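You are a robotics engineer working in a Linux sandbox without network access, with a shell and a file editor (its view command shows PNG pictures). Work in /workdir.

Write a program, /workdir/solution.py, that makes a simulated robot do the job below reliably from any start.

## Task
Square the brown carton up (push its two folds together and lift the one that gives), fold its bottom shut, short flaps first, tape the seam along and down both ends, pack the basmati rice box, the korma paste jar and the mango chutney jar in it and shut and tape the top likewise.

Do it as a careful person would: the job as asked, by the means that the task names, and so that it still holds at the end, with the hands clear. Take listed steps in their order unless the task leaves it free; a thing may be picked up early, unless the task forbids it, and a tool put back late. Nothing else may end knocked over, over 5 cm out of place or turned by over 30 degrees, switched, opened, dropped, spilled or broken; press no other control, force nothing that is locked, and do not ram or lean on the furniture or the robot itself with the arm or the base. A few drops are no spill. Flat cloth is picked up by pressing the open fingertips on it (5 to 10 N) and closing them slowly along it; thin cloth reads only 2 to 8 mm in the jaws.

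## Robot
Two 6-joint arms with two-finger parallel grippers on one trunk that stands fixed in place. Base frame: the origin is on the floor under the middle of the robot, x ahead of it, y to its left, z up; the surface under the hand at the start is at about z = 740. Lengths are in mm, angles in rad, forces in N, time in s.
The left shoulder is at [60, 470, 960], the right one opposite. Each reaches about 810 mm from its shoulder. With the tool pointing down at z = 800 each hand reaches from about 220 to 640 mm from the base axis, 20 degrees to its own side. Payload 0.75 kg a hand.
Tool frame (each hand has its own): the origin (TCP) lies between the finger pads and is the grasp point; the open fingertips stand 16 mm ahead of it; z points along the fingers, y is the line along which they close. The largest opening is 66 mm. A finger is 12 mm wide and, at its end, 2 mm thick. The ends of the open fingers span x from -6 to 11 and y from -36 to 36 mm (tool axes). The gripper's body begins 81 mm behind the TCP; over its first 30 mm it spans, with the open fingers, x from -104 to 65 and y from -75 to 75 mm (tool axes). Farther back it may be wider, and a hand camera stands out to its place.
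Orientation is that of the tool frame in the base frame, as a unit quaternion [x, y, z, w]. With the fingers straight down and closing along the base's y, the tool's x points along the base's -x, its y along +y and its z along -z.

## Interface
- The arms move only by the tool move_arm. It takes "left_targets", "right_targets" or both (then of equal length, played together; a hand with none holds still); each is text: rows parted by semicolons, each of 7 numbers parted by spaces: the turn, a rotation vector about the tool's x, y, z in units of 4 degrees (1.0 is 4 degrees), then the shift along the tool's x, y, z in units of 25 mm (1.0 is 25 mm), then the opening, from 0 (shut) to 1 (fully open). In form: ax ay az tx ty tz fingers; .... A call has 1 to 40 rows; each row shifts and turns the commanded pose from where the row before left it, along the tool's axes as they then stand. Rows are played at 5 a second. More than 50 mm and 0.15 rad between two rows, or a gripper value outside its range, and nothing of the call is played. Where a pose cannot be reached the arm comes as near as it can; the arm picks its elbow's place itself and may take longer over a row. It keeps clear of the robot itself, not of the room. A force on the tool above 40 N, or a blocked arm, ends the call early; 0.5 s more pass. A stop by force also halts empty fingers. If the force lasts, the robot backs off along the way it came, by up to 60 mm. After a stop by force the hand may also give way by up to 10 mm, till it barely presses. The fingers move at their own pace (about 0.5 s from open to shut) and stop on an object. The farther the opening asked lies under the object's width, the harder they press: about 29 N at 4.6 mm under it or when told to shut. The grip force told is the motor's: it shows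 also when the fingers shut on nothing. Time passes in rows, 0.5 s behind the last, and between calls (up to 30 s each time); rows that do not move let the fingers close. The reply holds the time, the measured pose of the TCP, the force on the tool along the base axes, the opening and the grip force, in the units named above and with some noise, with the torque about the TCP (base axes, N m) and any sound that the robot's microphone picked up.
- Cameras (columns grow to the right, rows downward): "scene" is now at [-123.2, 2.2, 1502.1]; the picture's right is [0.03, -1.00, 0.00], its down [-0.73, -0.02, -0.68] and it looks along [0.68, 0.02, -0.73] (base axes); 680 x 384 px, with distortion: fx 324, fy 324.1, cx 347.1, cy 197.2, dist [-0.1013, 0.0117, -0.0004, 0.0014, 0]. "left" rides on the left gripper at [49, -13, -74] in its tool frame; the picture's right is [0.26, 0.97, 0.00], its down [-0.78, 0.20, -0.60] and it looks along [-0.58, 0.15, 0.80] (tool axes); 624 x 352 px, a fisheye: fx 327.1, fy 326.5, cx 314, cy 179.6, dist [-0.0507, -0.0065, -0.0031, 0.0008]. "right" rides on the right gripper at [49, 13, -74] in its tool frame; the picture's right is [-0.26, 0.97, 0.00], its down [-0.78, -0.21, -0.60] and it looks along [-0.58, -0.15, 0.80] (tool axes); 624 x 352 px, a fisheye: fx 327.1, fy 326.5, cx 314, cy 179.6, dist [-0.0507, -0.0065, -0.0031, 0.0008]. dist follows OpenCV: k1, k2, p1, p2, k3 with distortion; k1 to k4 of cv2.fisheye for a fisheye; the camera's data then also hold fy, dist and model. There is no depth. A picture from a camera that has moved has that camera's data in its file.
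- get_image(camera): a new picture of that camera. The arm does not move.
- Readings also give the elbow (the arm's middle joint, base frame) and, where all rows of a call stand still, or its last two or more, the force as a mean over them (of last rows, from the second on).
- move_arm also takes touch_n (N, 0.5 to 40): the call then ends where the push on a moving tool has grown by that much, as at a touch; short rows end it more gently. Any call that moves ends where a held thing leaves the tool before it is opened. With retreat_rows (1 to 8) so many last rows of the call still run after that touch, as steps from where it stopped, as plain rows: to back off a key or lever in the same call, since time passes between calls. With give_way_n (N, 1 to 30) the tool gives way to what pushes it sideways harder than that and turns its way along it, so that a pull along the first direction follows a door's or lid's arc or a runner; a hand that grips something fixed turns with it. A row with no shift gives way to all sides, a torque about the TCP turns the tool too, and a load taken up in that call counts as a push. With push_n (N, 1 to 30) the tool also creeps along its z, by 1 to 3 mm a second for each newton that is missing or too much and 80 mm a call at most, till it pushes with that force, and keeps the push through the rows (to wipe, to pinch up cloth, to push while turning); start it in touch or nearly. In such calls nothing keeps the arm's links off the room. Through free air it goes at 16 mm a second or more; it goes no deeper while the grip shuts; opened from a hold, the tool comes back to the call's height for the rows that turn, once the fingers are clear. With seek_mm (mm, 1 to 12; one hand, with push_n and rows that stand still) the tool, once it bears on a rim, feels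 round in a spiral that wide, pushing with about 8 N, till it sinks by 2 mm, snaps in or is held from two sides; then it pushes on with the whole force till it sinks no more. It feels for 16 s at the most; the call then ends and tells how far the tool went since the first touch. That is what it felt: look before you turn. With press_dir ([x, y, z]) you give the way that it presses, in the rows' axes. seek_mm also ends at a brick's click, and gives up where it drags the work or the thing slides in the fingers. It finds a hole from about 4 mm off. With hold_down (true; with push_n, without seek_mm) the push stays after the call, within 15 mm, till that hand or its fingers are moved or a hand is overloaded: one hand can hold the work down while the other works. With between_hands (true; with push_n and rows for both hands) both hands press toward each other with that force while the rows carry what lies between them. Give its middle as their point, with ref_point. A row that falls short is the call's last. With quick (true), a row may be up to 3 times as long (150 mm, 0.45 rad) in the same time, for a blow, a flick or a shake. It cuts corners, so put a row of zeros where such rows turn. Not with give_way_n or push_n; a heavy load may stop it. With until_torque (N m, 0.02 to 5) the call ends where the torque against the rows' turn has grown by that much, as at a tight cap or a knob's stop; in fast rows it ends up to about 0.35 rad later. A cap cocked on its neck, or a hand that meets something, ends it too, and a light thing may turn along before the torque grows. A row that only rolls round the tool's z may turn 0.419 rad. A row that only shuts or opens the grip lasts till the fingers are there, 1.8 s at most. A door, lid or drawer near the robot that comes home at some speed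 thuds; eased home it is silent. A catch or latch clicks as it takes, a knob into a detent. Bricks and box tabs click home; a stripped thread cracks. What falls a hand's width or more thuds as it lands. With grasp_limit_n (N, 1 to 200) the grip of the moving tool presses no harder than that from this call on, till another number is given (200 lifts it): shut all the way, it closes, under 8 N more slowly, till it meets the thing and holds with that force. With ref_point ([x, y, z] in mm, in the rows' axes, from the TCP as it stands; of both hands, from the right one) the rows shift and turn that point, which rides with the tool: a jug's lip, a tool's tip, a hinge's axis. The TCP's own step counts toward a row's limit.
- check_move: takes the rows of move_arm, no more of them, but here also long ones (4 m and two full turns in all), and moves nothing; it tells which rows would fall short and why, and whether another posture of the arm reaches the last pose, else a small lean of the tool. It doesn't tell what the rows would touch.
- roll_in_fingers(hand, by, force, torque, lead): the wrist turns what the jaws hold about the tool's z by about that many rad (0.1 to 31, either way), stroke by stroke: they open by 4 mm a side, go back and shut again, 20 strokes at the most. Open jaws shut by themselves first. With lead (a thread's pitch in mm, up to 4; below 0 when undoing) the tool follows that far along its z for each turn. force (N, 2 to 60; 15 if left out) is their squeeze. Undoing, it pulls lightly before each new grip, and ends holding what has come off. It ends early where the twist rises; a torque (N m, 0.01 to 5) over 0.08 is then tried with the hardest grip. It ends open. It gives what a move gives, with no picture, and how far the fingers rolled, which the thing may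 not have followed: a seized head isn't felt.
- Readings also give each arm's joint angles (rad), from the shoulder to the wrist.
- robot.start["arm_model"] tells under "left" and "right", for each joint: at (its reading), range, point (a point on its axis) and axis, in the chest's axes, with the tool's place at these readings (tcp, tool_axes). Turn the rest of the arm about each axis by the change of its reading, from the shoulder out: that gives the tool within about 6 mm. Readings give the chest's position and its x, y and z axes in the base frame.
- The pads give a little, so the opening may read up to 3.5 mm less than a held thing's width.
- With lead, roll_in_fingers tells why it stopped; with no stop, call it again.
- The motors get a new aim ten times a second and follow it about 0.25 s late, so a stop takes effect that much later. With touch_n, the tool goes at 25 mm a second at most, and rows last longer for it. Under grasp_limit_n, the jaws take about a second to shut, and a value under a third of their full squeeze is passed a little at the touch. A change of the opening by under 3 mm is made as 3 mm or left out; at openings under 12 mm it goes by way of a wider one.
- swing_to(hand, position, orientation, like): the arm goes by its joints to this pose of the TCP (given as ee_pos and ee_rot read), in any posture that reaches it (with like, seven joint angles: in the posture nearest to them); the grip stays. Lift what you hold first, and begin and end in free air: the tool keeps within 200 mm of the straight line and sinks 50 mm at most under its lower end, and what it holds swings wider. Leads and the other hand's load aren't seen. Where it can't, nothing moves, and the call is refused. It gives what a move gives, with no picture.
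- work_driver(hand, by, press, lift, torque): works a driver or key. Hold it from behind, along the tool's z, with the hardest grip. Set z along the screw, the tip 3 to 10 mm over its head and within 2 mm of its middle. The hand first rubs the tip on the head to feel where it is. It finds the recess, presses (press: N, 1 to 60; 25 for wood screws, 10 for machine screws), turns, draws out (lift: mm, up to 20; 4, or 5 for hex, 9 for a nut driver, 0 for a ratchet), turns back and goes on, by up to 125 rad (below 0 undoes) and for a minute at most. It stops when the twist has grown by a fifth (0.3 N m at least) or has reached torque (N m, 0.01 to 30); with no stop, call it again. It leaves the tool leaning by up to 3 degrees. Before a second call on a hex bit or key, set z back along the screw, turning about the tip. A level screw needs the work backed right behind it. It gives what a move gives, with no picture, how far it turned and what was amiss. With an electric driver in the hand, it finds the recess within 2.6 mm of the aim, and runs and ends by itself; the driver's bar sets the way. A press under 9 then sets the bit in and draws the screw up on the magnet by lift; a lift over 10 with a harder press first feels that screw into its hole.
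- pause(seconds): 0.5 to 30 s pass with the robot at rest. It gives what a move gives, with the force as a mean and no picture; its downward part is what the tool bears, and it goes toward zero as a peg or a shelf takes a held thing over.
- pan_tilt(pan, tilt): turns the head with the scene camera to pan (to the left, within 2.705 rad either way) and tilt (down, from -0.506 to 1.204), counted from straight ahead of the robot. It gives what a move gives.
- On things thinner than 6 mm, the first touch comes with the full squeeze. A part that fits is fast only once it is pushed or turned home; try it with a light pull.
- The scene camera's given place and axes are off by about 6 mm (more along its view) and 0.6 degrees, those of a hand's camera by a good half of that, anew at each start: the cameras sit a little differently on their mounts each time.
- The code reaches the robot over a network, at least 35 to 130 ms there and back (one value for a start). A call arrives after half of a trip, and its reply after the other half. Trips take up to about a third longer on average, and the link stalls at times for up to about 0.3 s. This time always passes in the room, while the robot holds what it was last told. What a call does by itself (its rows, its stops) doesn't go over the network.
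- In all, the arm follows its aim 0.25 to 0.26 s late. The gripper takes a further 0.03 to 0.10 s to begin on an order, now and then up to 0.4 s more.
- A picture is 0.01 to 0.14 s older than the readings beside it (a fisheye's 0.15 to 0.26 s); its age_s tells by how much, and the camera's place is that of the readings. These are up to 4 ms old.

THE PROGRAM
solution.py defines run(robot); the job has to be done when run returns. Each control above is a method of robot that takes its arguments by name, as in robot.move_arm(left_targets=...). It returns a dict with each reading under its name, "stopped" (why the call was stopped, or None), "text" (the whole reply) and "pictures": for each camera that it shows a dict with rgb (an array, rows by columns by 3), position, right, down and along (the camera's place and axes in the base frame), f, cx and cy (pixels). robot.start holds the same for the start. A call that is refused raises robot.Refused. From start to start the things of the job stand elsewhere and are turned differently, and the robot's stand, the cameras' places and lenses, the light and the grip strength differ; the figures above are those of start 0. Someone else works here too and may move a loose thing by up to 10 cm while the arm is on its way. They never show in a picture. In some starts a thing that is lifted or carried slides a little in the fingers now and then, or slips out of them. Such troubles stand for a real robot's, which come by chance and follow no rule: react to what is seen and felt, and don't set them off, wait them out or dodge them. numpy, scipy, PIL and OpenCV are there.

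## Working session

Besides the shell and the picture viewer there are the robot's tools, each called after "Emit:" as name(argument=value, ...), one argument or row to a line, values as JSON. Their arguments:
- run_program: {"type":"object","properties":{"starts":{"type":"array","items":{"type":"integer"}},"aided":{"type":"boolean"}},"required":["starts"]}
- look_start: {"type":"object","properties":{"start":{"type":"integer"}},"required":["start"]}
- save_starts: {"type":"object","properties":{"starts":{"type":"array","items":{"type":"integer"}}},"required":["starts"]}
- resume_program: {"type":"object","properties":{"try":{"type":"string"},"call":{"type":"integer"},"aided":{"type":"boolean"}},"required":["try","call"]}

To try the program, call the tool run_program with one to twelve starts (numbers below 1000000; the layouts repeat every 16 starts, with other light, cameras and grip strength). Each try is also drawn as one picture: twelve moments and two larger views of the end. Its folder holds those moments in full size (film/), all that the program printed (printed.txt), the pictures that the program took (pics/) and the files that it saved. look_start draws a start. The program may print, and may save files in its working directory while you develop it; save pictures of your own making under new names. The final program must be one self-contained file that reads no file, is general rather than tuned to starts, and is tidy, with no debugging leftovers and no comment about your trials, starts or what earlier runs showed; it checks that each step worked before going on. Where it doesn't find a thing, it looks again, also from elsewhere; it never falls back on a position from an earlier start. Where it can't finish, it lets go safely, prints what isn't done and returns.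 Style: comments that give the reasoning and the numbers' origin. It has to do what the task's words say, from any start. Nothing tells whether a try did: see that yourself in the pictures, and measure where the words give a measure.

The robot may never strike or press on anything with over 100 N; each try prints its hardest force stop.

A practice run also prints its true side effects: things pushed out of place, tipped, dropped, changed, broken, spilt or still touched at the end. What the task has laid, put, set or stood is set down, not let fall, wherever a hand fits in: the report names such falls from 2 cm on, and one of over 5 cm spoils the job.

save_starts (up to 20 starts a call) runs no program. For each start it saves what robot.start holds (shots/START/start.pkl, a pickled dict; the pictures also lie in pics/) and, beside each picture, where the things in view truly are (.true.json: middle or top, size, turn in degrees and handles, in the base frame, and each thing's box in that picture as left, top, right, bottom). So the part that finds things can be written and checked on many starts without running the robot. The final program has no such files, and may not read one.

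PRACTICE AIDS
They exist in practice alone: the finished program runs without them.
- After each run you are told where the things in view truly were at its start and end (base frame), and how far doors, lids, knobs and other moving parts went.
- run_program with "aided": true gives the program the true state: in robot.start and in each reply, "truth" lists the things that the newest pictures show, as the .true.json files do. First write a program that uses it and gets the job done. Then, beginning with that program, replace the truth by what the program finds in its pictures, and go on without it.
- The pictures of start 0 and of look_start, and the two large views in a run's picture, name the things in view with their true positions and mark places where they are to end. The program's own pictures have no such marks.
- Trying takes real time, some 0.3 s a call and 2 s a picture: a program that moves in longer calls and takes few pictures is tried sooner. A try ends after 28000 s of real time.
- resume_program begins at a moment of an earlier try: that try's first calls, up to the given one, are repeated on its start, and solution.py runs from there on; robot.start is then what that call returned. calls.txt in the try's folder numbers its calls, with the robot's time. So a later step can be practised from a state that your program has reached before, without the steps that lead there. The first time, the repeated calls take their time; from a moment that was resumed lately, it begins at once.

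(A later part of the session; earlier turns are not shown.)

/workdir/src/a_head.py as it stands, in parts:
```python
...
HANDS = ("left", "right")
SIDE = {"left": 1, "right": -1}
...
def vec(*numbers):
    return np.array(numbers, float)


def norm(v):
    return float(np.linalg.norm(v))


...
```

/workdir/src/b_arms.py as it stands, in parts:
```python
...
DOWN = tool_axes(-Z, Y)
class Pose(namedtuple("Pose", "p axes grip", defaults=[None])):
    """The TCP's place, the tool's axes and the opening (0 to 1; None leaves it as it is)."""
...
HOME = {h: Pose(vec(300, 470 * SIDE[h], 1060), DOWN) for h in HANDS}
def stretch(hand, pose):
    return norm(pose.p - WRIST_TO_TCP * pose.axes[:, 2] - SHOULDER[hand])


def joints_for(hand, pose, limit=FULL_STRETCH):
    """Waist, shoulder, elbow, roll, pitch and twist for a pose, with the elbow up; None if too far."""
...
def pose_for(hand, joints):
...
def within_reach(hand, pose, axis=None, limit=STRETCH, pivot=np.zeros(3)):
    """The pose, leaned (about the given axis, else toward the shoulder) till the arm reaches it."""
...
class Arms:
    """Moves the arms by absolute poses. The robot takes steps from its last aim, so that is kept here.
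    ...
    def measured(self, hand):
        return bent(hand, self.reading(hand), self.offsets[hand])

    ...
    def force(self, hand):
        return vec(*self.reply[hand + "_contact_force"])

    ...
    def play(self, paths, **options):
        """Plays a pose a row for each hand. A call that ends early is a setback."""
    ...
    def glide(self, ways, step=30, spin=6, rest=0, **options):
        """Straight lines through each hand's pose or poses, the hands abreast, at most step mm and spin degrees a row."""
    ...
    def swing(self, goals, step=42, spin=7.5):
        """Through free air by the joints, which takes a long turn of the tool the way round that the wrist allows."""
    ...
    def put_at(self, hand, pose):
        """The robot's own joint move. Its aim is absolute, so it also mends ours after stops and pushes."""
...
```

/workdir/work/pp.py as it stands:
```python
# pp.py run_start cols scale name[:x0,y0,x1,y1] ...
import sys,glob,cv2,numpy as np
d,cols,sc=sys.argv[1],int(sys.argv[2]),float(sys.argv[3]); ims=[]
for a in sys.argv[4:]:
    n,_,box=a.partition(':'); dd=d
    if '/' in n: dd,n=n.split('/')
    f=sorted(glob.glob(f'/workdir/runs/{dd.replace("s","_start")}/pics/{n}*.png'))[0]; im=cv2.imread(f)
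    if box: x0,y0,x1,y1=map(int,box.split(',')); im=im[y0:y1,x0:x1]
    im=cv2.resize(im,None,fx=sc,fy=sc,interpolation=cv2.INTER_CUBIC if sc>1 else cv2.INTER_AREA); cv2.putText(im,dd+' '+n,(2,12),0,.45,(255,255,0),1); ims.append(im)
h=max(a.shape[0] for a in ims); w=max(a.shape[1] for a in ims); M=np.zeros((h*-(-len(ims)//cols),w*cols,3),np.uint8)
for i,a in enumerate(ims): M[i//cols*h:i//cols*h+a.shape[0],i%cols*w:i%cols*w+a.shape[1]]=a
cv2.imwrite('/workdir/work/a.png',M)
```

View /workdir/runs/164_start149/film.png

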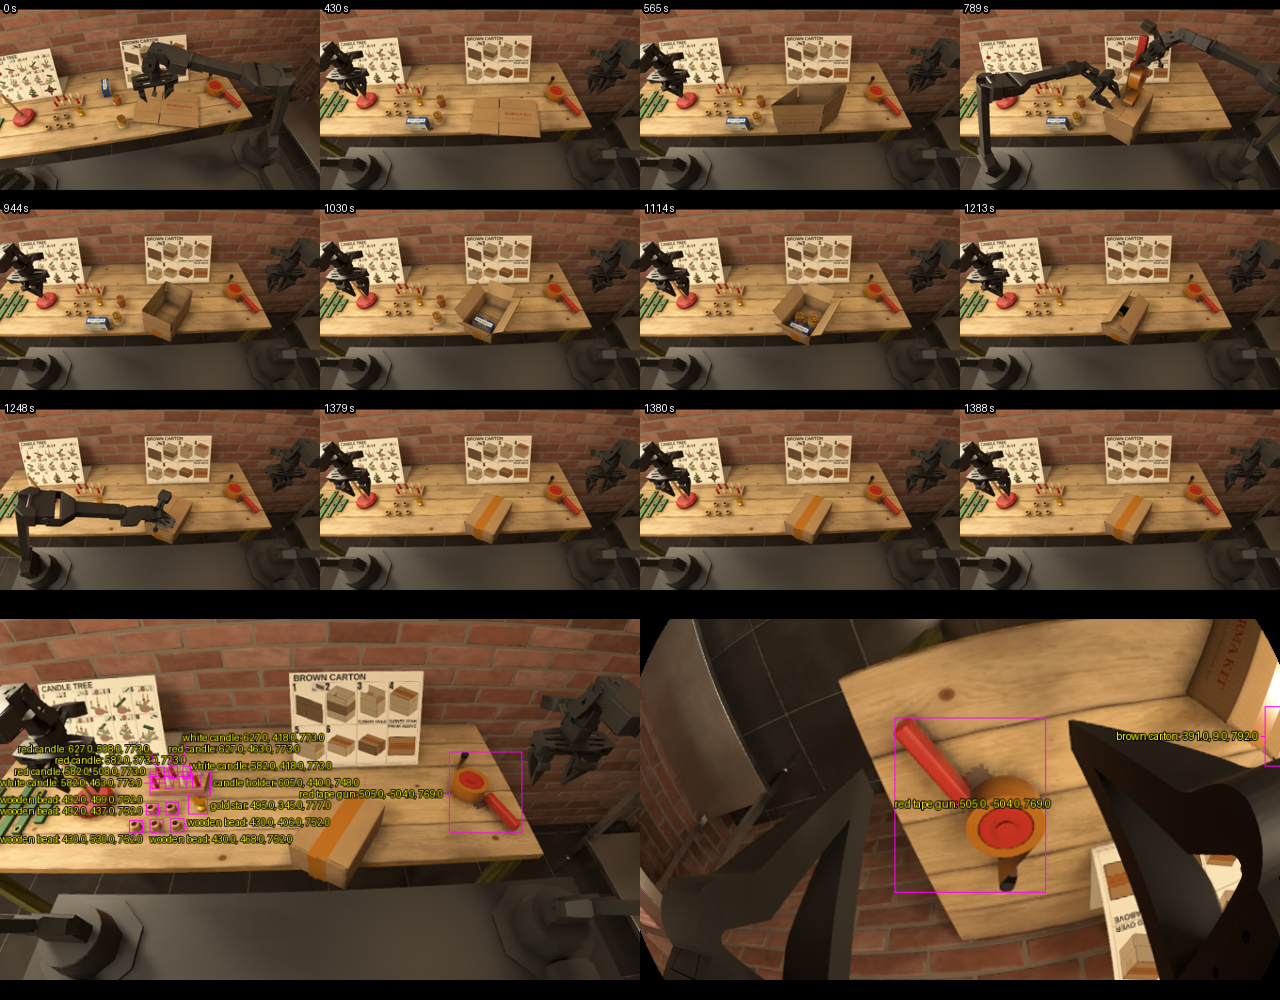

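```bash
cd /workdir && C=:180,110,440,300; python3 work/pp.py 164s149 5 1 050$C 076$C 101$C 124$C 155$C 187$C 215$C 245$C 270$C 283$C && cp work/a.png work/b.png && python3 work/pp.py 164s149 4 0.5 055 080 106 129 160 192 220 250 && python3 -c "
import cv2,numpy as np
a=cv2.imread('work/a.png');b=cv2.imread('work/b.png');w=max(a.shape[1],b.shape[1])
p=lambda i:np.pad(i,((0,0),(0,w-i.shape[1]),(0,0)))
cv2.imwrite('work/a.png',np.vstack([p(b),p(a)]))"; sed -n 330,395p src/e_job.py
```

```text
    def draw_nearer(self, name, room):
        """Slides a good 80 mm toward the arm, along the roomiest way, by the fingertips pressed on its top."""
        arms, good = self.arms, self.goods[name]
        toward, middles = unit(level(SHOULDER["left"] - good.p)), np.array(discs(name, *good))
        way = max((turn(Z, spin) @ toward for spin in (0, 20, -20, 40, -40)),
                  key=lambda way: min(45, *room(middles + 40 * way), *room(middles + 80 * way)))
        tip = level(middles[np.argmax(middles @ toward)]) + GOOD_TOP * Z

        def on_top(ahead, up):
            pose = Pose(tip + ahead * way + (up + TIP) * Z, tool_axes(-Z, toward), 0)
            return within_reach("left", pose, limit=FULL_STRETCH - 10, pivot=TIP * Z)

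        self.handled, hover = name, on_top(0, 35)
        arms.swing({"left": on_top(40, 150)})
        arms.glide({"left": hover}, step=15, rest=1)
        arms.glide({"left": on_top(0, 0)}, step=5, rest=1)
        if arms.measured("left").p[2] < on_top(0, -8).p[2]:
            raise Setback(f"the {name} is not under the fingertips")
        arms.glide({"left": [on_top(80, 4), on_top(80, 130)]}, step=6)
        arms.put_at("left", HOME["left"])
        self.handled, self.goods[name] = None, good._replace(p=good.p + 70 * way)

    def make_room(self):
        name = min(filter(self.in_the_way, self.goods), key=lambda n: norm(self.goods[n].p - SHOULDER["left"]))
        room = self.eyes.room(name, self.goods)
        if self.beyond_grasp(name):
            return self.draw_nearer(name, room)
        spot = self.parking(name, room)
        lean, height = self.pick(name)
        # A leaned grip must keep its lean; turn it so that the wrist stays bent, off its singular straight.
        plain = self.grip_on(name, spot)
        options = [Pose(plain.p, turn(Z, spin) @ plain.axes @ lean)
                   for spin in ((0, 180) if name == RICE else (0, 60, -60, 120, -120))]

        def awkward(pose):
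            q = joints_for("left", pose)
            if q is None or (pose.p - 104 * pose.axes[:, 0])[0] < 200:
                return 1e3
            return abs(q[5]) / 10 + max(0, abs(q[5]) - 160) * 10 + max(0, 25 - q[4]) * 2

        self.parked[name] = spot
        self.put(Pose(spot.p + TABLE * Z, min(options, key=awkward).axes), height, TABLE + 175)
        self.goods[name] = spot
        self.arms.put_at("left", HOME["left"])

    # Each good's place (u, w), and where it is lowered, well clear of the others. The third of the
    # carton at the right end stays empty, for the right flap is creased through it.
    PLACES = {RICE: ((50, 0), (50, 0)), KORMA: ((12, -35), (-20, -20)), MANGO: ((12, 35), (-40, 24))}

    def pack(self):
        name, frame = next(iter(self.goods)), self.carton.frame
        if not self.in_carton(self.goods[name].p):
            _, height = self.pick(name)
            (u, w), entry = self.PLACES[name]
            # The gripper's long side points to the carton's middle.
            grip = Pose(frame.at(u, w, TABLE + 2 * CARD + height), tool_axes(-Z, frame.u * np.sign(w or 1)))
            foot = (either_way("left", grip, 0) if name == RICE else grip).shifted(-height * Z)
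            self.put(foot, height, TABLE + 275, frame.at(*entry, 0) - level(foot.p))
            self.arms.put_at("left", HOME["left"])
        self.packed.append(name)

    # --- squaring up ---------------------------------------------------------------------------

    @staticmethod
    def at_folds(frame, shear=0, push=0, gap=0, up=0, jaws=13):
```

View /workdir/work/a.png

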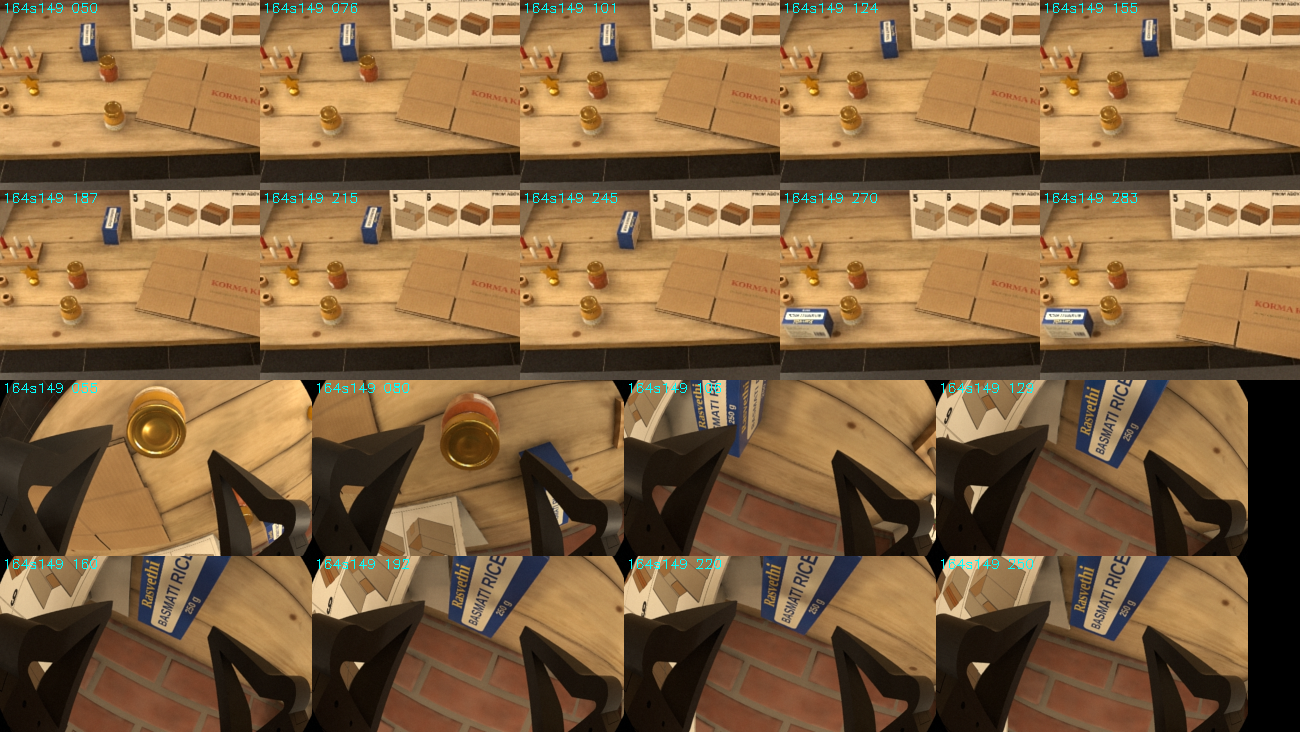

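```bash
cd /workdir && cat src/b_arms.py
```

```text
# ------------------------------------------------------------------------------------------------
# The arms
# ------------------------------------------------------------------------------------------------

# Sizes from robot.start["arm_model"]. The upper arm is cranked by 60 mm over its 300 mm.
SHOULDER = {h: vec(60, 470 * SIDE[h], 960) for h in HANDS}
UPPER_ARM, FOREARM, WRIST_TO_TCP = 305.9, 300.0, 199.7
CRANK = np.degrees(np.arctan2(60, 300))
JOINT_LOW = vec(-172, -102, 4, -172, -103, -173)
JOINT_HIGH = vec(172, 69.5, 176, 172, 124, 173)
# From shoulder to wrist. A straighter arm magnifies its joints' friction till the robot stops it for force.
STRETCH, FULL_STRETCH = 575, 597
TIP = 16             # the fingertips stand this far ahead of the TCP
OPENING = 66
DOWN = tool_axes(-Z, Y)


class Pose(namedtuple("Pose", "p axes grip", defaults=[None])):
    """The TCP's place, the tool's axes and the opening (0 to 1; None leaves it as it is)."""

    def shifted(self, step):
        return self._replace(p=self.p + step)

    def turned(self, axis, degrees, pivot=np.zeros(3)):
        """Turned about a point that is given in the tool's axes."""
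        axes = turn(axis, degrees) @ self.axes
        return Pose(self.p + (self.axes - axes) @ pivot, axes, self.grip)

    def gripping(self, grip):
        return self._replace(grip=grip)


# Straight ahead of each shoulder the arms hide nothing of the work from the head's camera.
HOME = {h: Pose(vec(300, 470 * SIDE[h], 1060), DOWN) for h in HANDS}


def stretch(hand, pose):
    return norm(pose.p - WRIST_TO_TCP * pose.axes[:, 2] - SHOULDER[hand])


def joints_for(hand, pose, limit=FULL_STRETCH):
    """Waist, shoulder, elbow, roll, pitch and twist for a pose, with the elbow up; None if too far."""
    d = pose.p - WRIST_TO_TCP * pose.axes[:, 2] - SHOULDER[hand]
    length = norm(d)
    if length > limit:
        return None
    ahead = unit(level(d))
    side = np.cross(Z, ahead)
    rise = np.arctan2(d[2], d @ ahead) + np.arccos(
        min(1, (UPPER_ARM ** 2 + length ** 2 - FOREARM ** 2) / (2 * UPPER_ARM * length)))
    fore = unit(d - UPPER_ARM * (ahead * np.cos(rise) + Z * np.sin(rise)))
    shoulder = 90 - np.degrees(rise) - CRANK
    elbow = 90 - np.degrees(np.arctan2(fore[2], fore @ ahead)) - shoulder
    _, y, z = pose.axes.T
    up = np.cross(fore, side)
    roll = np.arctan2(z @ side, -(z @ up))
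    hinge = side * np.cos(roll) + up * np.sin(roll)
    pitch = np.arccos(np.clip(fore @ z, -1, 1))
    twist = np.arctan2(np.cross(hinge, y) @ z, hinge @ y)
    return vec(bearing(ahead), shoulder, elbow, *np.degrees([roll, pitch, twist]))


def pose_for(hand, joints):
    waist, shoulder, elbow, roll, pitch, twist = joints
    ahead, side = heading(waist), heading(waist + 90)
    upper = ahead * sin(shoulder + CRANK) + Z * cos(shoulder + CRANK)
    fore = ahead * sin(shoulder + elbow) + Z * cos(shoulder + elbow)
    up = np.cross(fore, side)
    z = fore * cos(pitch) + (side * sin(roll) - up * cos(roll)) * sin(pitch)
    hinge = side * cos(roll) + up * sin(roll)
    y = hinge * cos(twist) + np.cross(z, hinge) * sin(twist)
    return Pose(SHOULDER[hand] + UPPER_ARM * upper + FOREARM * fore + WRIST_TO_TCP * z, tool_axes(z, y))


def bent(hand, pose, angles):
    """The pose that the arm takes when each of its joints turns by a further angle."""
    return pose_for(hand, joints_for(hand, pose, np.inf) + angles).gripping(pose.grip)


def within_reach(hand, pose, axis=None, limit=STRETCH, pivot=np.zeros(3)):
    """The pose, leaned (about the given axis, else toward the shoulder) till the arm reaches it."""
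    if axis is None:
        axis = np.cross(pose.axes[:, 2], SHOULDER[hand] - pose.p)
    for degrees in range(60):
        leaned = min((pose.turned(axis, sign * degrees, pivot) for sign in (1, -1)),
                     key=lambda option: stretch(hand, option))
        if stretch(hand, leaned) <= limit and joints_for(hand, leaned)[1] <= 66:
            return leaned
    raise Setback(f"the {hand} hand cannot reach {pose.p.round()}")


def either_way(hand, pose, twist):
    """The jaws grip alike after half a turn: the way round that leaves the last joint nearer to twist."""
    def miss(option):
        return abs(joints_for(hand, within_reach(hand, option))[5] - twist)
    return min((pose, pose._replace(axes=pose.axes @ turn(Z, 180))), key=miss)


def fingers_at(hand, tip, outward, lean, camera, grip=0):
    """Fingertips at a point, the wrist leaned outward, the hand's camera turned from there by so many degrees."""
    x = turn(Z, camera) @ outward
    axes = turn(np.cross(Z, outward), lean) @ tool_axes(-Z, np.cross(-Z, x))
    return within_reach(hand, Pose(tip - TIP * axes[:, 2], axes, grip))


def overreach(hand, point, force):
    """How far beyond a point the soft arm must aim to push on it with a force (N).

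    The waist gives about 0.75 degrees per N m and shoulder and elbow a third of that; along the
    arm only the wrist gives.
    """
    out = level(point - SHOULDER[hand])
    lever = out @ out / 1000
    ahead = unit(out)
    side = np.cross(Z, ahead)
    return (side * (force @ side) * (0.013 * lever + 0.3) + ahead * (force @ ahead) * 0.3
            + Z * force[2] * (0.0045 * lever + 0.2))


class Arms:
    """Moves the arms by absolute poses. The robot takes steps from its last aim, so that is kept here.

    Each joint truly stands some degrees from its reading. All poses outside this class are true ones.
    """

    def __init__(self, robot):
        self.robot, self.reply = robot, robot.start
        self.offsets = {h: np.zeros(6) for h in HANDS}
        self.aim = {h: self.measured(h).gripping(min(1, self.width(h) / OPENING)) for h in HANDS}

    def call(self, control, **arguments):
        try:
            reply = getattr(self.robot, control)(**arguments)
        except self.robot.Refused as refusal:
            raise Setback(f"{control} was refused: {refusal}") from None
        if "left_ee_pos" in reply:
            self.reply = reply
        return reply

    def reading(self, hand):
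        return Pose(vec(*self.reply[hand + "_ee_pos"]), Rotation.from_quat(self.reply[hand + "_ee_rot"]).as_matrix())

    def measured(self, hand):
        return bent(hand, self.reading(hand), self.offsets[hand])

    def as_read(self, hand, pose):
        return bent(hand, pose, -self.offsets[hand])

    def width(self, hand):
        return self.reply[hand + "_width"]

    def holds(self, hand):
        return self.aim[hand].grip == 0 and self.width(hand) > 1.5

    def force(self, hand):
        return vec(*self.reply[hand + "_contact_force"])

    def heard(self, sound):
        return sound in (self.reply.get("heard") or "")

    def play(self, paths, **options):
        """Plays a pose a row for each hand. A call that ends early is a setback."""
        for hand, path in paths.items():
            joints = [joints_for(hand, pose) for pose in path]
            if any(q is None or (q < JOINT_LOW).any() or (q > JOINT_HIGH).any() for q in joints):
                raise Setback(f"the {hand} arm cannot follow its way to {path[-1].p.round()}")
        for first in range(0, max(map(len, paths.values())), 40):
            rows = {}
            for hand, path in paths.items():
                lines = []
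                for pose in path[first:first + 40]:
                    pose = pose.gripping(self.aim[hand].grip if pose.grip is None else pose.grip)
                    start, end = self.as_read(hand, self.aim[hand]), self.as_read(hand, pose)
                    spin = np.degrees(Rotation.from_matrix(start.axes.T @ end.axes).as_rotvec()) / 4
                    shift = start.axes.T @ (end.p - start.p) / 25
                    lines.append(" ".join(f"{n:.4f}" for n in (*spin, *shift, pose.grip)))
                    self.aim[hand] = pose
                rows[hand + "_targets"] = ";".join(lines)
            reply = self.call("move_arm", **rows, **options)
            if reply["stopped"] or "out of reach" in reply["text"] or "clear of" in reply["text"]:
                for hand in paths:
                    self.aim[hand] = self.measured(hand).gripping(self.aim[hand].grip)
                why = reply["stopped"] or "an arm fell short of its way"
                raise Slip(why) if "left the tool" in why else Setback(why)

    def glide(self, ways, step=30, spin=6, rest=0, **options):
        """Straight lines through each hand's pose or poses, the hands abreast, at most step mm and spin degrees a row."""
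        ways = {h: [way] if isinstance(way, Pose) else way for h, way in ways.items()}
        paths = {h: [self.aim[h]] for h in ways}
        for goals in zip(*ways.values()):
            legs = [(paths[h][-1], goal) for h, goal in zip(ways, goals)]
            count = int(np.ceil(max(max(norm(b.p - a.p) / step, angle_between(a.axes, b.axes) / spin, 1)
                                    for a, b in legs)))
            for hand, (a, b) in zip(ways, legs):
                swing = Rotation.from_matrix(a.axes.T @ b.axes).as_rotvec()
                paths[hand] += [Pose(a.p + (b.p - a.p) * t, a.axes @ Rotation.from_rotvec(swing * t).as_matrix(), b.grip)
                                for t in np.arange(1, count + 1) / count]
        self.play({h: path[1:] + path[-1:] * rest for h, path in paths.items()}, **options)

    def shift(self, steps, **options):
        self.glide({h: self.aim[h].shifted(step) for h, step in steps.items()}, **options)

    def raised(self, hand, height):
        """The hand's aim, straight up to at least this height, leaned if the arm needs that."""
        return within_reach(hand, self.aim[hand].shifted(Z * max(0, height - self.aim[hand].p[2])))

    def grip(self, openings):
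        """Four still rows let the fingers get there."""
        self.glide({h: self.aim[h].gripping(opening) for h, opening in openings.items()}, rest=3)

    def let_go(self, openings):
        """Takes the sideways strain out of the arms first, or they would spring off and take a light thing along."""
        self.glide({h: [self.aim[h].shifted(level(self.measured(h).p - self.aim[h].p)).gripping(grip)
                        for grip in (self.aim[h].grip, opening)] for h, opening in openings.items()}, rest=3)

    def swing(self, goals, step=42, spin=7.5):
        """Through free air by the joints, which takes a long turn of the tool the way round that the wrist allows."""
        ends = {h: (joints_for(h, self.aim[h]), joints_for(h, goal)) for h, goal in goals.items()}
        if any(q is None for pair in ends.values() for q in pair):
            raise Setback("a pose is out of reach")
        count = 1
        while True:
            paths = {h: [pose_for(h, a + (b - a) * t).gripping(goals[h].grip) for t in np.linspace(0, 1, count + 1)]
                     for h, (a, b) in ends.items()}
            if all(norm(b.p - a.p) < step and angle_between(a.axes, b.axes) < spin
                   for path in paths.values() for a, b in zip(path, path[1:])):
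                return self.play({h: path[1:] for h, path in paths.items()})
            count += 1 + count // 6

    def put_at(self, hand, pose):
        """The robot's own joint move. Its aim is absolute, so it also mends ours after stops and pushes."""
        goal, sign = self.as_read(hand, pose), -SIDE[hand]
        waist, shoulder, elbow, roll, pitch, twist = np.radians(joints_for(hand, goal, np.inf))
        self.call("swing_to", hand=hand, position=goal.p.tolist(),
                  orientation=Rotation.from_matrix(goal.axes).as_quat().tolist(),
                  like=[float(q) for q in (sign * waist, shoulder, 0, elbow, sign * roll, pitch, sign * twist)])
        self.aim[hand] = pose.gripping(self.aim[hand].grip)

    def settle(self, points, weights=(1, 1, 0), within=5):
        """Weight and friction leave the tool off its aim: move the aim by the miss. Friction swallows less than 5 mm."""
        for _ in range(2):
            misses = {h: (point - self.measured(h).p) * weights for h, point in points.items()}
            misses = {h: miss for h, miss in misses.items() if norm(miss) > within}
            if not misses:
                return
            self.shift(misses, step=8, rest=1)

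    def set_down(self, heights, doubt=4):
        """Lowers hands, which should come to bear within doubt mm of those heights, till they stop following their aim."""
        self.shift({h: Z * min(0, z + 9 - self.measured(h).p[2]) for h, z in heights.items()}, step=8, rest=1)
        sinking = list(heights)
        free = {h: self.force(h)[2] for h in heights}
        for _ in range(11):
            before = {h: self.measured(h).p[2] for h in sinking}
            self.shift({h: -4 * Z for h in sinking}, rest=1)
            borne = {h: self.force(h)[2] - max(free[h], 4) for h in sinking}
            # Well above the table, a hand that stands still is more likely held by its joints' friction.
            sinking = [h for h in sinking if (borne[h] < 14 if before[h] > heights[h] + doubt
                                              else borne[h] < 5 and before[h] - self.measured(h).p[2] > 1.5)]
            if not sinking:
                return
        raise Setback(f"the {sinking[0]} hand does not come down where the table should be")

    @staticmethod
    def aside(hand, pose, height):
        """A pose over the work and nearer to the hand's shoulder, where the tool can turn clear of the other hand."""
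        p = pose.p + 110 * unit(level(SHOULDER[hand] - pose.p))
        return within_reach(hand, pose._replace(p=vec(p[0], p[1], max(p[2], height))))

    def come(self, goals, height):
        """From home to poses over the work, whose highest part the fingertips clear at the given height."""
        self.swing({h: self.aside(h, goal, height) for h, goal in goals.items()})
        self.glide({h: [within_reach(h, goal.shifted(Z * max(0, height - goal.p[2]))), goal]
                    for h, goal in goals.items()}, step=25, rest=1)

    def leave(self, hands, height):
        """Straight up to the given height, aside and home."""
        ways = {}
        for hand in hands:
            over = self.raised(hand, height)
            ways[hand] = [over, self.aside(hand, over, height)]
        self.glide(ways, step=20)
        for hand in hands:
            self.put_at(hand, HOME[hand])
```

```bash
cd /workdir && cat > solution.py <<'E'
import cv2
def run(robot):
    print(robot.start["text"][:1500])
    r=robot.get_image(camera="scene"); cv2.imwrite("s.png",r["pictures"]["scene"]["rgb"][:,:,::-1])
    raise SystemExit
E
sed -n 1,80p dev/over.py
```

```text
# ---------------- development overlay ----------------
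import os, pickle, sys, traceback, time
np.set_printoptions(precision=1, suppress=True, linewidth=220)
TRUTH = {}; FRESH = set(); N = [0]
def _short(n): return n.replace('brown carton ', '')
_call = Arms.call
def call(self, control, **k):
    N[0] += 1
    try: r = _call(self, control, **k)
    except Setback:
        N[0] -= 1; raise
    if control in ('get_image', 'move_arm') and r.get('truth'): FRESH.clear()
    for t in r.get('truth', []):
        TRUTH[_short(t['name'])] = t
        if control in ('get_image', 'move_arm'): FRESH.add(_short(t['name']))
    for l in r['text'].split('\n'):
        if not l.startswith(('time', 'left_', 'right_', 'chest', 'head pan', 'taken', 'stops so far', 'left joints allow', 'right joints allow', 'heard: rip')) or 'snap' in l or 'thud' in l: print(f'    >>[{N[0]}]', l[:250])
    if control == 'get_image':
        c = k['camera']; os.makedirs('p', exist_ok=True); p = r['pictures'][c]
        pickle.dump((p, r.get('truth'), {a: v for a, v in self.reply.items() if a not in ('pictures', 'truth')}, dict(NOTE)), open(f'p/{N[0]:03d}{c[0]}.pkl', 'wb'))
    elif VERBOSE[0] and control in ('move_arm', 'swing_to'):
        hs = [h for h in HANDS if h + '_targets' in k or k.get('hand') == h]
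        print(f'  [{N[0]}]', *[f'{h[0]} {self.measured(h).p.round().astype(int)} e{(self.measured(h).p - self.aim[h].p).round().astype(int)} F{self.force(h).round().astype(int)} w{self.width(h)} |' for h in hs], (gun_brief(self, r) if JOB[0].gun_rest else brief()) if control == 'move_arm' else '')
        if VERBOSE[0] > 1:
            if VERBOSE[0] == 2 and 'tape' in LOUD and not (JOB[0].gun_rest and self.measured('right').p[1] > -300): return r
            NOTE.clear(); NOTE['what'] = 'film'; self.call('get_image', camera='scene')
            if JOB[0].gun_rest: print('        ', gun_brief(self, r))
            for c in ('right', 'left')[:VERBOSE[0] - 2]: self.call('get_image', camera=c)
    return r
Arms.call = call
VERBOSE = [0]; NOTE = {}
WALLS = ('left', 'right', 'front', 'back')
def angles(all=False):
    return ' '.join(''.join(w[0] for w in k.split()) + f"={TRUTH[k]['now']:.0f}" for k in sorted(FRESH) if 'now' in TRUTH[k] and 1.5 < abs(TRUTH[k]['now']) and (k == "left wall" or not 88 < TRUTH[k]["now"] < 92) and k not in ('back wall', 'right wall'))
def gun_brief(a, r):
    j = JOB[0]; f = j.carton.frame; top = vec(0, 0, HINGE.get(j.carton.stance, 0) + 2); m = a.measured('right')
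    return f'est {(j.roller_at(f) - top).round().astype(int)}' + (f' true {(f.local(true_roller(TRUTH, m.axes)) - top).round().astype(int)}' if 'red tape gun' in FRESH else '') + ' RIP' * r['text'].replace('grip', '').count('rip')
def brief():
    try: c = true_carton(TRUTH, FRESH, JOB[0].carton)
    except Exception: c = None
    return (f"({c.frame.c[0]:.0f},{c.frame.c[1]:.0f}) {wrap(c.frame.psi):.0f} t{NOTE['tilt']:.0f} " if c else '') + angles()
def true_carton(T, fresh, guess=None):
    sh = next((f(T[k]['now']) for k, f in (('left wall', lambda a: a), ('right wall', lambda a: a), ('back wall', lambda a: 180 - a)) if k in fresh and 'now' in T[k]), T['left wall']['now'] if 'left wall' in T else guess.shear if guess else 90)
    d = vec(-sin(sh), -cos(sh), 0)
    mid = {'front': -76.75 * d, 'back': 76.75 * d, 'left': 111.75 * Y, 'right': -111.75 * Y}
    if sh < 60:
        o = -75 * d; n = vec(-cos(sh), sin(sh), 0); e = 3.5 * X
        mid = {'front': o, 'back': -o - e, 'left': 110 * Y - e, 'right': -110 * Y}
    A, B = [], []
    for s in WALLS:
        k = 'brown carton' if s == 'front' else s + ' wall'
        if k in fresh: A.append(mid[s]); B.append(T[k]['centre'])
        for end, z in (('bottom', -1), ('top', 1)):
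            k = f'{s} {end} flap'
            if k in fresh: A.append(mid[s] + z * Z * (51 if s in ('front', 'back') else 47)); B.append(T[k]['pivot'])
    if 'brown carton' in fresh and 'inside' in fresh:
        C = vec(*T['brown carton']['centre']); y = heading(T['brown carton']['yaw']); y = y * np.sign(y @ (guess.frame.u if guess else Y))
        A += [mid['front'] + vec(-76.5, 0, -45), mid['front'] + 100 * Y]; B += [T['inside']['top'], C + 100 * y]
    if len(A) < 3: return None
    A, B = np.array(A), np.array(B, float); R = Rotation.align_vectors(B - B.mean(0), A - A.mean(0))[0].as_matrix(); c = B.mean(0) - R @ A.mean(0)
    st = max(((LYING, -R[2, 0]), (ON_SIDE, R[2, 0]), (UPRIGHT, R[2, 2]), (BOTTOM_UP, -R[2, 2]), ('end', abs(R[2, 1]))), key=lambda x: x[1])
    if st[0] == LYING: c = c + R @ mid['front']
    flaps = tuple(T[k]['now'] if k in T else (guess.flaps[i] if guess else 0) for i, k in enumerate(f'{s} {e} flap' for e in ('bottom', 'top') for s in WALLS))
    out = Carton(st[0], Frame(c, bearing(R[:, 1]) - 90), sh, flaps); NOTE['tilt'] = np.degrees(np.arccos(min(1, st[1]))); NOTE['z'] = c[2]
    return out
def tell(c): return f'{c.stance} {c.frame.c[:2]} psi {wrap(c.frame.psi):.1f} sh {c.shear:.0f} flaps {np.round(c.flaps).astype(int)}'
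TNAME = {RICE: 'basmati rice box', KORMA: 'korma paste jar', MANGO: 'mango chutney jar'}
def true_gun(T):
    g = T['red tape gun']; return Frame(g['centre'], g['yaw'])
def true_roller(T, axes):
    g = T['red tape gun']; C = vec(*g['centre']); e = unit(C - g['handles'][0]); up = -(axes @ turn(Y, -GUN_LEAN))[:, 2]
    gz = unit(up - e * (e @ up)); gx = turn(gz, -10.36) @ e
    return C + 138 * gx - 55 * np.cross(gz, gx)
def after(cls, name, report, what=None):
    old = getattr(cls, name)
    def new(s, *a, **k):
        NOTE.clear(); NOTE.update(what=what or name, args=plain(a)); t = time.process_time()
        r = old(s, *a, **k)
        try: print(f'   [{N[0]}] {name} {time.process_time() - t:.1f}s:', report(r, *a, **k))
```

Emit:
resume_program(
  try="164_start149",
  call=115,
)

```text
start 149: the program ran to its end; ended at 187 s after 1 calls; force stops 2, the hardest at 40 N; side effects: kit rice is still touched; picture: runs/165_start149/film.png
truly, at the start (base frame, mm): brown carton middle [477.0, -84.0, 742.0], turned -108.0 degrees; basmati rice box middle [664.0, 201.0, 773.0], turned -175.0 degrees; brown carton inside top [435.0, -70.0, 818.0], turned -108.0 degrees; korma paste jar middle [383.0, 107.0, 773.0], turned -79.0 degrees; mango chutney jar middle [548.0, 132.0, 773.0], turned 138.0 degrees; lid middle [383.0, 107.0, 802.0], turned -79.0 degrees; red tree stand middle [535.0, 710.0, 855.0], turned -90.0 degrees; brown carton front bottom flap middle [393.0, -57.0, 742.0], turned to 0.0 degrees (shut 90.0, open 0.0); brown carton left bottom flap middle [407.0, -25.0, 748.0], turned to 0.0 degrees (shut 90.0, open 0.0); brown carton back bottom flap middle [347.0, -200.0, 751.0], turned to 0.0 degrees (shut 90.0, open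 0.0); wooden bead middle [430.0, 530.0, 752.0], turned 90.0 degrees; brown carton left wall middle [488.0, -50.0, 748.0], turned to 2.0 degrees (shut 90.0, open 0.0); brown carton back wall middle [432.0, -227.0, 751.0], turned to 178.0 degrees (shut 90.0, open 0.0); wooden bead middle [430.0, 468.0, 752.0], turned 90.0 degrees; wooden bead middle [492.0, 499.0, 752.0], turned 90.0 degrees; lid middle [548.0, 132.0, 802.0], turned 138.0 degrees
truly, at the end (base frame, mm): brown carton middle [477.0, -84.0, 742.0], turned -108.0 degrees; basmati rice box middle [658.0, 150.0, 777.0], turned -175.0 degrees; brown carton inside top [435.0, -70.0, 818.0], turned -108.0 degrees; korma paste jar middle [372.0, 217.0, 773.0], turned -70.0 degrees; mango chutney jar middle [489.0, 215.0, 773.0], turned 142.0 degrees; lid middle [489.0, 215.0, 802.0], turned 142.0 degrees; white candle middle [627.0, 373.0, 773.0], turned 90.0 degrees; red candle middle [582.0, 373.0, 773.0], turned 90.0 degrees; gold star middle [495.0, 345.0, 777.0], turned -90.0 degrees; brown carton left top flap middle [569.0, -76.0, 748.0], turned to 0.0 degrees (shut 90.0, open 0.0); white candle middle [627.0, 418.0, 773.0], turned 90.0 degrees; brown carton left wall middle [488.0, -50.0, 748.0], turned to 2.0 degrees (shut 90.0, open 0.0); white candle middle [582.0, 418.0, 773.0], turned 90.0 degrees; brown carton front top flap middle [562.0, -111.0, 742.0], turned to 0.0 degrees (shut 90.0, open 0.0); lid middle [372.0, 217.0, 802.0], turned -70.0 degrees; candle holder middle [605.0, 440.0, 748.0], turned -90.0 degrees
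truly, parts that move: brown carton front bottom flap turns from 90 (shut) to 0 (open) degrees: 0 at the start, 0 to 0 on the way, 0 at the end; brown carton left bottom flap turns from 90 (shut) to 0 (open) degrees: 0 at the start, 0 to 0 on the way, 0 at the end; brown carton back bottom flap turns from 90 (shut) to 0 (open) degrees: 0 at the start, 0 to 0 on the way, 0 at the end; brown carton left wall turns from 90 (shut) to 0 (open) degrees: 2 at the start, 2 to 2 on the way, 2 at the end; brown carton back wall turns from 90 (shut) to 0 (open) degrees: 178 at the start, 178 to 178 on the way, 178 at the end; brown carton left top flap turns from 90 (shut) to 0 (open) degrees: 0 at the start, 0 to 0 on the way, 0 at the end; brown carton back top flap turns from 90 (shut) to 0 (open) degrees: 0 at the start, 0 to 0 on the way, 0 at the end; brown carton front top flap turns from 90 (shut) to 0 (open) degrees: 0 at the start, 0 to 0 on the way, 0 at the end
time: 186.9
left_ee_pos: [651.3, 149.5, 799.7]
left_ee_rot: [-0.035, 0.962, -0.131, 0.237]
left_contact_force: [-9.0, 5.3, -1.3]
left_moment: [0.05, -0.29, -0.04]
left_width: 46.4
left_grip_force: 31.8
left_joint angles: [0.503, 1.009, 0.0, 0.901, -0.024, 0.686, 0.588]
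left_elbow: [310.2, 332.9, 1069.9]
right_ee_pos: [288.7, -464.9, 1053.4]
right_ee_rot: [0.035, 0.998, 0.037, -0.037]
right_contact_force: [-1.2, 1.0, -0.8]
right_moment: [0.03, -0.18, -0.01]
right_width: 65.9
right_grip_force: 0.1
right_joint angles: [-0.042, -0.382, 0.0, 1.981, 0.073, 1.618, 0.03]
right_elbow: [3.0, -468.0, 1261.1]
left joints allow a turn about the tool's z of: [3.665, -2.443]
chest position: [0.0, -0.1, 959.9]
chest axes: [[1.0, 0.0, 0.0], [0.0, 1.0, 0.0], [0.0, 0.0, 1.0]]
head pan, tilt: [-0.04, 0.878]
stops so far: 2, the hardest at 40 N
stopped in row 4 (left hand): the force on the tool passed its limit at 40 N (the readings are from after the stop); the commanded pose is now the measured one
```

```bash
cd /workdir && cat src/a_head.py src/b_arms.py > solution.py && cat >> solution.py <<'E'
def run(robot):
    a=Arms(robot); np.set_printoptions(precision=0,suppress=True)
    for h in HANDS: a.put_at(h,HOME[h])
    near=Pose(vec(340,260,960),DOWN)
    for lim in (587,575,560):
      for step,spin in ((25,6),(12,3),(5,1.5)):
        out=[]
        try:
            far=lambda z: within_reach('left',Pose(vec(650,150,z),DOWN),limit=lim)
            a.swing({'left':far(1000)}); out.append(a.force('left'))
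            a.glide({'left':far(900)},step=15,rest=1); out.append(a.force('left'))
            a.glide({'left':far(960)},step=step*.6); out.append(a.force('left'))
            mid=pose_for('left',joints_for('left',far(960))*.85+.15*joints_for('left',near))
            a.swing({'left':mid},step=step,spin=spin); out.append(a.force('left'))
            a.swing({'left':near},step=step,spin=spin); out.append(a.force('left'))
        except Setback as e:
            out.append(str(e)[:75]); out.append(round(stretch('left',a.measured('left'))))
            try: a.put_at('left',near)
            except Setback as e: print(e)
        print(lim,step,*out)
E
```

```text
(no output)
```

Emit:
run_program(
  starts=[149],
)

```text
start 149: the program ran to its end; ended at 167 s after 50 calls; force stops 0; side effects: none; picture: runs/166_start149/film.png
truly, at the start (base frame, mm): brown carton middle [477.0, -84.0, 742.0], turned -108.0 degrees; basmati rice box middle [664.0, 201.0, 773.0], turned -175.0 degrees; brown carton inside top [435.0, -70.0, 818.0], turned -108.0 degrees; korma paste jar middle [383.0, 107.0, 773.0], turned -79.0 degrees; mango chutney jar middle [548.0, 132.0, 773.0], turned 138.0 degrees; lid middle [383.0, 107.0, 802.0], turned -79.0 degrees; red tree stand middle [535.0, 710.0, 855.0], turned -90.0 degrees; brown carton front bottom flap middle [393.0, -57.0, 742.0], turned to 0.0 degrees (shut 90.0, open 0.0); brown carton left bottom flap middle [407.0, -25.0, 748.0], turned to 0.0 degrees (shut 90.0, open 0.0); brown carton back bottom flap middle [347.0, -200.0, 751.0], turned to 0.0 degrees (shut 90.0, open 0.0); wooden bead middle [430.0, 530.0, 752.0], turned 90.0 degrees; brown carton left wall middle [488.0, -50.0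, 748.0], turned to 2.0 degrees (shut 90.0, open 0.0); brown carton back wall middle [432.0, -227.0, 751.0], turned to 178.0 degrees (shut 90.0, open 0.0); wooden bead middle [430.0, 468.0, 752.0], turned 90.0 degrees; wooden bead middle [492.0, 499.0, 752.0], turned 90.0 degrees; lid middle [548.0, 132.0, 802.0], turned 138.0 degrees
truly, at the end (base frame, mm): brown carton middle [477.0, -84.0, 742.0], turned -108.0 degrees; basmati rice box middle [664.0, 201.0, 773.0], turned -175.0 degrees; brown carton inside top [435.0, -70.0, 818.0], turned -108.0 degrees; korma paste jar middle [383.0, 107.0, 773.0], turned -79.0 degrees; mango chutney jar middle [548.0, 132.0, 773.0], turned 138.0 degrees; lid middle [383.0, 107.0, 802.0], turned -79.0 degrees; gold star middle [495.0, 345.0, 777.0], turned -90.0 degrees; wooden bead middle [430.0, 406.0, 752.0], turned 90.0 degrees; lid middle [548.0, 132.0, 802.0], turned 138.0 degrees; wooden bead middle [430.0, 468.0, 752.0], turned 90.0 degrees; wooden bead middle [492.0, 437.0, 752.0], turned 90.0 degrees; wooden bead middle [492.0, 499.0, 752.0], turned 90.0 degrees; wooden bead middle [430.0, 530.0, 752.0], turned 90.0 degrees; brown carton left bottom flap middle [407.0, -25.0, 748.0], turned to 0.0 degrees (shut 90.0, open 0.0); red tape gun middle [501.0, -506.0, 769.0], turned 21.0 degrees; candle holder middle [605.0, 440.0, 748.0], turned -90.0 degrees
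truly, parts that move: brown carton front bottom flap turns from 90 (shut) to 0 (open) degrees: 0 at the start, 0 to 0 on the way, 0 at the end; brown carton left bottom flap turns from 90 (shut) to 0 (open) degrees: 0 at the start, 0 to 0 on the way, 0 at the end; brown carton back bottom flap turns from 90 (shut) to 0 (open) degrees: 0 at the start, 0 to 0 on the way, 0 at the end; brown carton left wall turns from 90 (shut) to 0 (open) degrees: 2 at the start, 2 to 2 on the way, 2 at the end; brown carton back wall turns from 90 (shut) to 0 (open) degrees: 178 at the start, 178 to 178 on the way, 178 at the end; brown carton left top flap turns from 90 (shut) to 0 (open) degrees: 0 at the start, 0 to 0 on the way, 0 at the end; brown carton front top flap turns from 90 (shut) to 0 (open) degrees: 0 at the start, 0 to 0 on the way, 0 at the end
587 25 [-3.  2.  1.] [-13.   7.  -0.] [ 1. -0. -7.] [ 20. -10.   1.] [ 8. -6. -1.]
587 12 [-17.   9.  -4.] [-13.   8.   0.] [11. -6. -4.] [ 21. -12.   1.] [ 9. -7. -1.]
587 5 [-18.  10.  -6.] [-20.  10.  -2.] [ 0. -0. -7.] [ 20. -10.  -1.] [ 9. -7. -1.]
575 25 [-16.   8.  -3.] [-14.   8.   2.] [ 0. -0. -6.] [ 19. -10.  -2.] [ 9. -5. -2.]
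575 12 [-16.   9.  -2.] [-7.  3.  3.] [ 2. -1. -6.] [17. -9. -1.] [ 9. -6. -0.]
575 5 [-16.   8.  -2.] [-18.   9.  -0.] [10. -6. -5.] [14. -8. -2.] [ 8. -5. -1.]
560 25 [-13.   8.  -2.] [-15.   8.   0.] [ 18. -10.  -2.] [16. -9. -1.] [ 9. -7. -1.]
560 12 [-14.   8.  -2.] [-16.   9.   1.] [10. -4. -3.] [16. -9. -2.] [ 8. -7. -1.]
560 5 [-15.   8.  -3.] [-16.  10.   0.] [ 19. -10.  -1.] [17. -9. -1.] [ 9. -6.  0.]
```

```bash
cd /workdir && cat src/a_head.py src/b_arms.py > solution.py && cat >> solution.py <<'E'
def run(robot):
    a=Arms(robot); np.set_printoptions(precision=0,suppress=True)
    for h in HANDS: a.put_at(h,HOME[h])
    for h in HANDS:
      w=-28*SIDE[h]
      for el in (50,):
       for de in (-3,0,3):
        for n in (5,12,30):
          for dp in (-6,6) if n==5 else (-6,):
            out=[]
            try:
                q=vec(w,52,el-de,0,45,0)
                a.swing({h:pose_for(h,q)},step=25)
                a.play({h:[pose_for(h,q+vec(0,-8,de,0,dp,0)*k/n) for k in range(1,n+1)]}); out.append(a.force(h)); out.append(round(norm(a.force(h))))
            except Setback as e:
                out.append(str(e)[:75]); out.append(a.force(h))
                try: a.put_at(h,HOME[h])
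                except Setback as e: print(e)
            print(h,'elbow',el,'d',de,'pitch',dp,'rows',n,round(stretch(h,a.measured(h))),*out)
      a.put_at(h,HOME[h])
E
```

```text
(no output)
```

Emit:
run_program(
  starts=[149],
)

```text
start 149: the program ran to its end; ended at 131 s after 52 calls; force stops 0; side effects: none; picture: runs/167_start149/film.png
truly, at the start (base frame, mm): brown carton middle [477.0, -84.0, 742.0], turned -108.0 degrees; basmati rice box middle [664.0, 201.0, 773.0], turned -175.0 degrees; brown carton inside top [435.0, -70.0, 818.0], turned -108.0 degrees; korma paste jar middle [383.0, 107.0, 773.0], turned -79.0 degrees; mango chutney jar middle [548.0, 132.0, 773.0], turned 138.0 degrees; lid middle [383.0, 107.0, 802.0], turned -79.0 degrees; red tree stand middle [535.0, 710.0, 855.0], turned -90.0 degrees; brown carton front bottom flap middle [393.0, -57.0, 742.0], turned to 0.0 degrees (shut 90.0, open 0.0); brown carton left bottom flap middle [407.0, -25.0, 748.0], turned to 0.0 degrees (shut 90.0, open 0.0); brown carton back bottom flap middle [347.0, -200.0, 751.0], turned to 0.0 degrees (shut 90.0, open 0.0); wooden bead middle [430.0, 530.0, 752.0], turned 90.0 degrees; brown carton left wall middle [488.0, -50.0, 748.0], turned to 2.0 degrees (shut 90.0, open 0.0); brown carton back wall middle [432.0, -227.0, 751.0], turned to 178.0 degrees (shut 90.0, open 0.0); wooden bead middle [430.0, 468.0, 752.0], turned 90.0 degrees; wooden bead middle [492.0, 499.0, 752.0], turned 90.0 degrees; lid middle [548.0, 132.0, 802.0], turned 138.0 degrees
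truly, at the end (base frame, mm): brown carton middle [477.0, -84.0, 742.0], turned -108.0 degrees; basmati rice box middle [664.0, 201.0, 773.0], turned -175.0 degrees; brown carton inside top [435.0, -70.0, 818.0], turned -108.0 degrees; korma paste jar middle [383.0, 107.0, 773.0], turned -79.0 degrees; mango chutney jar middle [548.0, 132.0, 773.0], turned 138.0 degrees; wooden bead middle [430.0, 468.0, 752.0], turned 90.0 degrees; wooden bead middle [430.0, 406.0, 752.0], turned 90.0 degrees; wooden bead middle [430.0, 530.0, 752.0], turned 90.0 degrees; wooden bead middle [492.0, 437.0, 752.0], turned 90.0 degrees; wooden bead middle [492.0, 499.0, 752.0], turned 90.0 degrees; red tape gun middle [501.0, -506.0, 769.0], turned 21.0 degrees; gold star middle [495.0, 345.0, 777.0], turned -90.0 degrees; brown carton right bottom flap middle [341.0, -234.0, 744.0], turned to -0.0 degrees (shut 90.0, open 0.0); brown carton right wall middle [421.0, -260.0, 744.0], turned to 2.0 degrees (shut 90.0, open 0.0); white candle middle [582.0, 463.0, 773.0], turned 90.0 degrees; red candle middle [582.0, 508.0, 773.0], turned 90.0 degrees
truly, parts that move: brown carton front bottom flap turns from 90 (shut) to 0 (open) degrees: 0 at the start, 0 to 0 on the way, 0 at the end; brown carton left bottom flap turns from 90 (shut) to 0 (open) degrees: 0 at the start, 0 to 0 on the way, 0 at the end; brown carton back bottom flap turns from 90 (shut) to 0 (open) degrees: 0 at the start, 0 to 0 on the way, 0 at the end; brown carton left wall turns from 90 (shut) to 0 (open) degrees: 2 at the start, 2 to 2 on the way, 2 at the end; brown carton back wall turns from 90 (shut) to 0 (open) degrees: 178 at the start, 178 to 178 on the way, 178 at the end; brown carton left top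 flap turns from 90 (shut) to 0 (open) degrees: 0 at the start, 0 to 0 on the way, 0 at the end; brown carton front top flap turns from 90 (shut) to 0 (open) degrees: 0 at the start, 0 to 0 on the way, 0 at the end; brown carton back top flap turns from 90 (shut) to 0 (open) degrees: 0 at the start, 0 to 0 on the way, 0 at the end
left elbow 50 d -3 pitch -6 rows 5 569 [ 2. -1. -7.] 7
left elbow 50 d -3 pitch 6 rows 5 572 [ 4. -1. -5.] 6
left elbow 50 d -3 pitch -6 rows 12 571 [ 2. -1. -6.] 7
left elbow 50 d -3 pitch -6 rows 30 570 [ 8. -4. -5.] 11
left elbow 50 d 0 pitch -6 rows 5 570 [13. -8. -3.] 16
left elbow 50 d 0 pitch 6 rows 5 570 [12. -6. -4.] 14
left elbow 50 d 0 pitch -6 rows 12 570 [13. -6. -4.] 15
left elbow 50 d 0 pitch -6 rows 30 570 [ 9. -6. -5.] 12
left elbow 50 d 3 pitch -6 rows 5 571 [ 18. -10.  -1.] 21
left elbow 50 d 3 pitch 6 rows 5 570 [ 21. -11.  -2.] 23
left elbow 50 d 3 pitch -6 rows 12 571 [ 19. -10.  -1.] 22
left elbow 50 d 3 pitch -6 rows 30 569 [ 22. -12.   0.] 26
right elbow 50 d -3 pitch -6 rows 5 571 [ 3.  1. -5.] 6
right elbow 50 d -3 pitch 6 rows 5 569 [ 1.  1. -6.] 6
right elbow 50 d -3 pitch -6 rows 12 569 [ 3.  1. -5.] 6
right elbow 50 d -3 pitch -6 rows 30 570 [11.  6. -2.] 13
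right elbow 50 d 0 pitch -6 rows 5 569 [ 6.  3. -3.] 8
right elbow 50 d 0 pitch 6 rows 5 571 [ 2.  1. -5.] 6
right elbow 50 d 0 pitch -6 rows 12 570 [11.  6. -2.] 13
right elbow 50 d 0 pitch -6 rows 30 570 [ 3.  2. -6.] 7
right elbow 50 d 3 pitch -6 rows 5 571 [17.  8. -2.] 19
right elbow 50 d 3 pitch 6 rows 5 571 [20.  9. -2.] 22
right elbow 50 d 3 pitch -6 rows 12 571 [15.  8. -2.] 17
right elbow 50 d 3 pitch -6 rows 30 570 [16.  9. -2.] 19
```

```bash
cd /workdir && ls runs/165_start149 runs/165_start149/film runs/165_start149/pics | tail -30; python3 -c "
import cv2,numpy as np,glob
a=cv2.imread('runs/165_start149/s.png')[60:260,200:460]; a=cv2.resize(a,None,fx=2.4,fy=2.4,interpolation=cv2.INTER_CUBIC)
b=cv2.imread('runs/164_start149/pics/129_left.png'); b=np.pad(b,((0,480-352),(0,0),(0,0)))
cv2.imwrite('work/a.png',np.hstack([a,b]))"; grep -h -o '"name": "carton leaflet"[^}]*' -r shots/5/ 2>/dev/null | head -2
```

```text
runs/165_start149:
calls.txt
film
film.png
pics
printed.txt
s.png
solution.py

runs/165_start149/film:
00_0s.png
01_13s.png
02_32s.png
03_50s.png
04_61s.png
05_92s.png
06_105s.png
07_127s.png
08_141s.png
09_158s.png
10_187s.png
11_187s.png

runs/165_start149/pics:
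141_scene.json
141_scene.png
```

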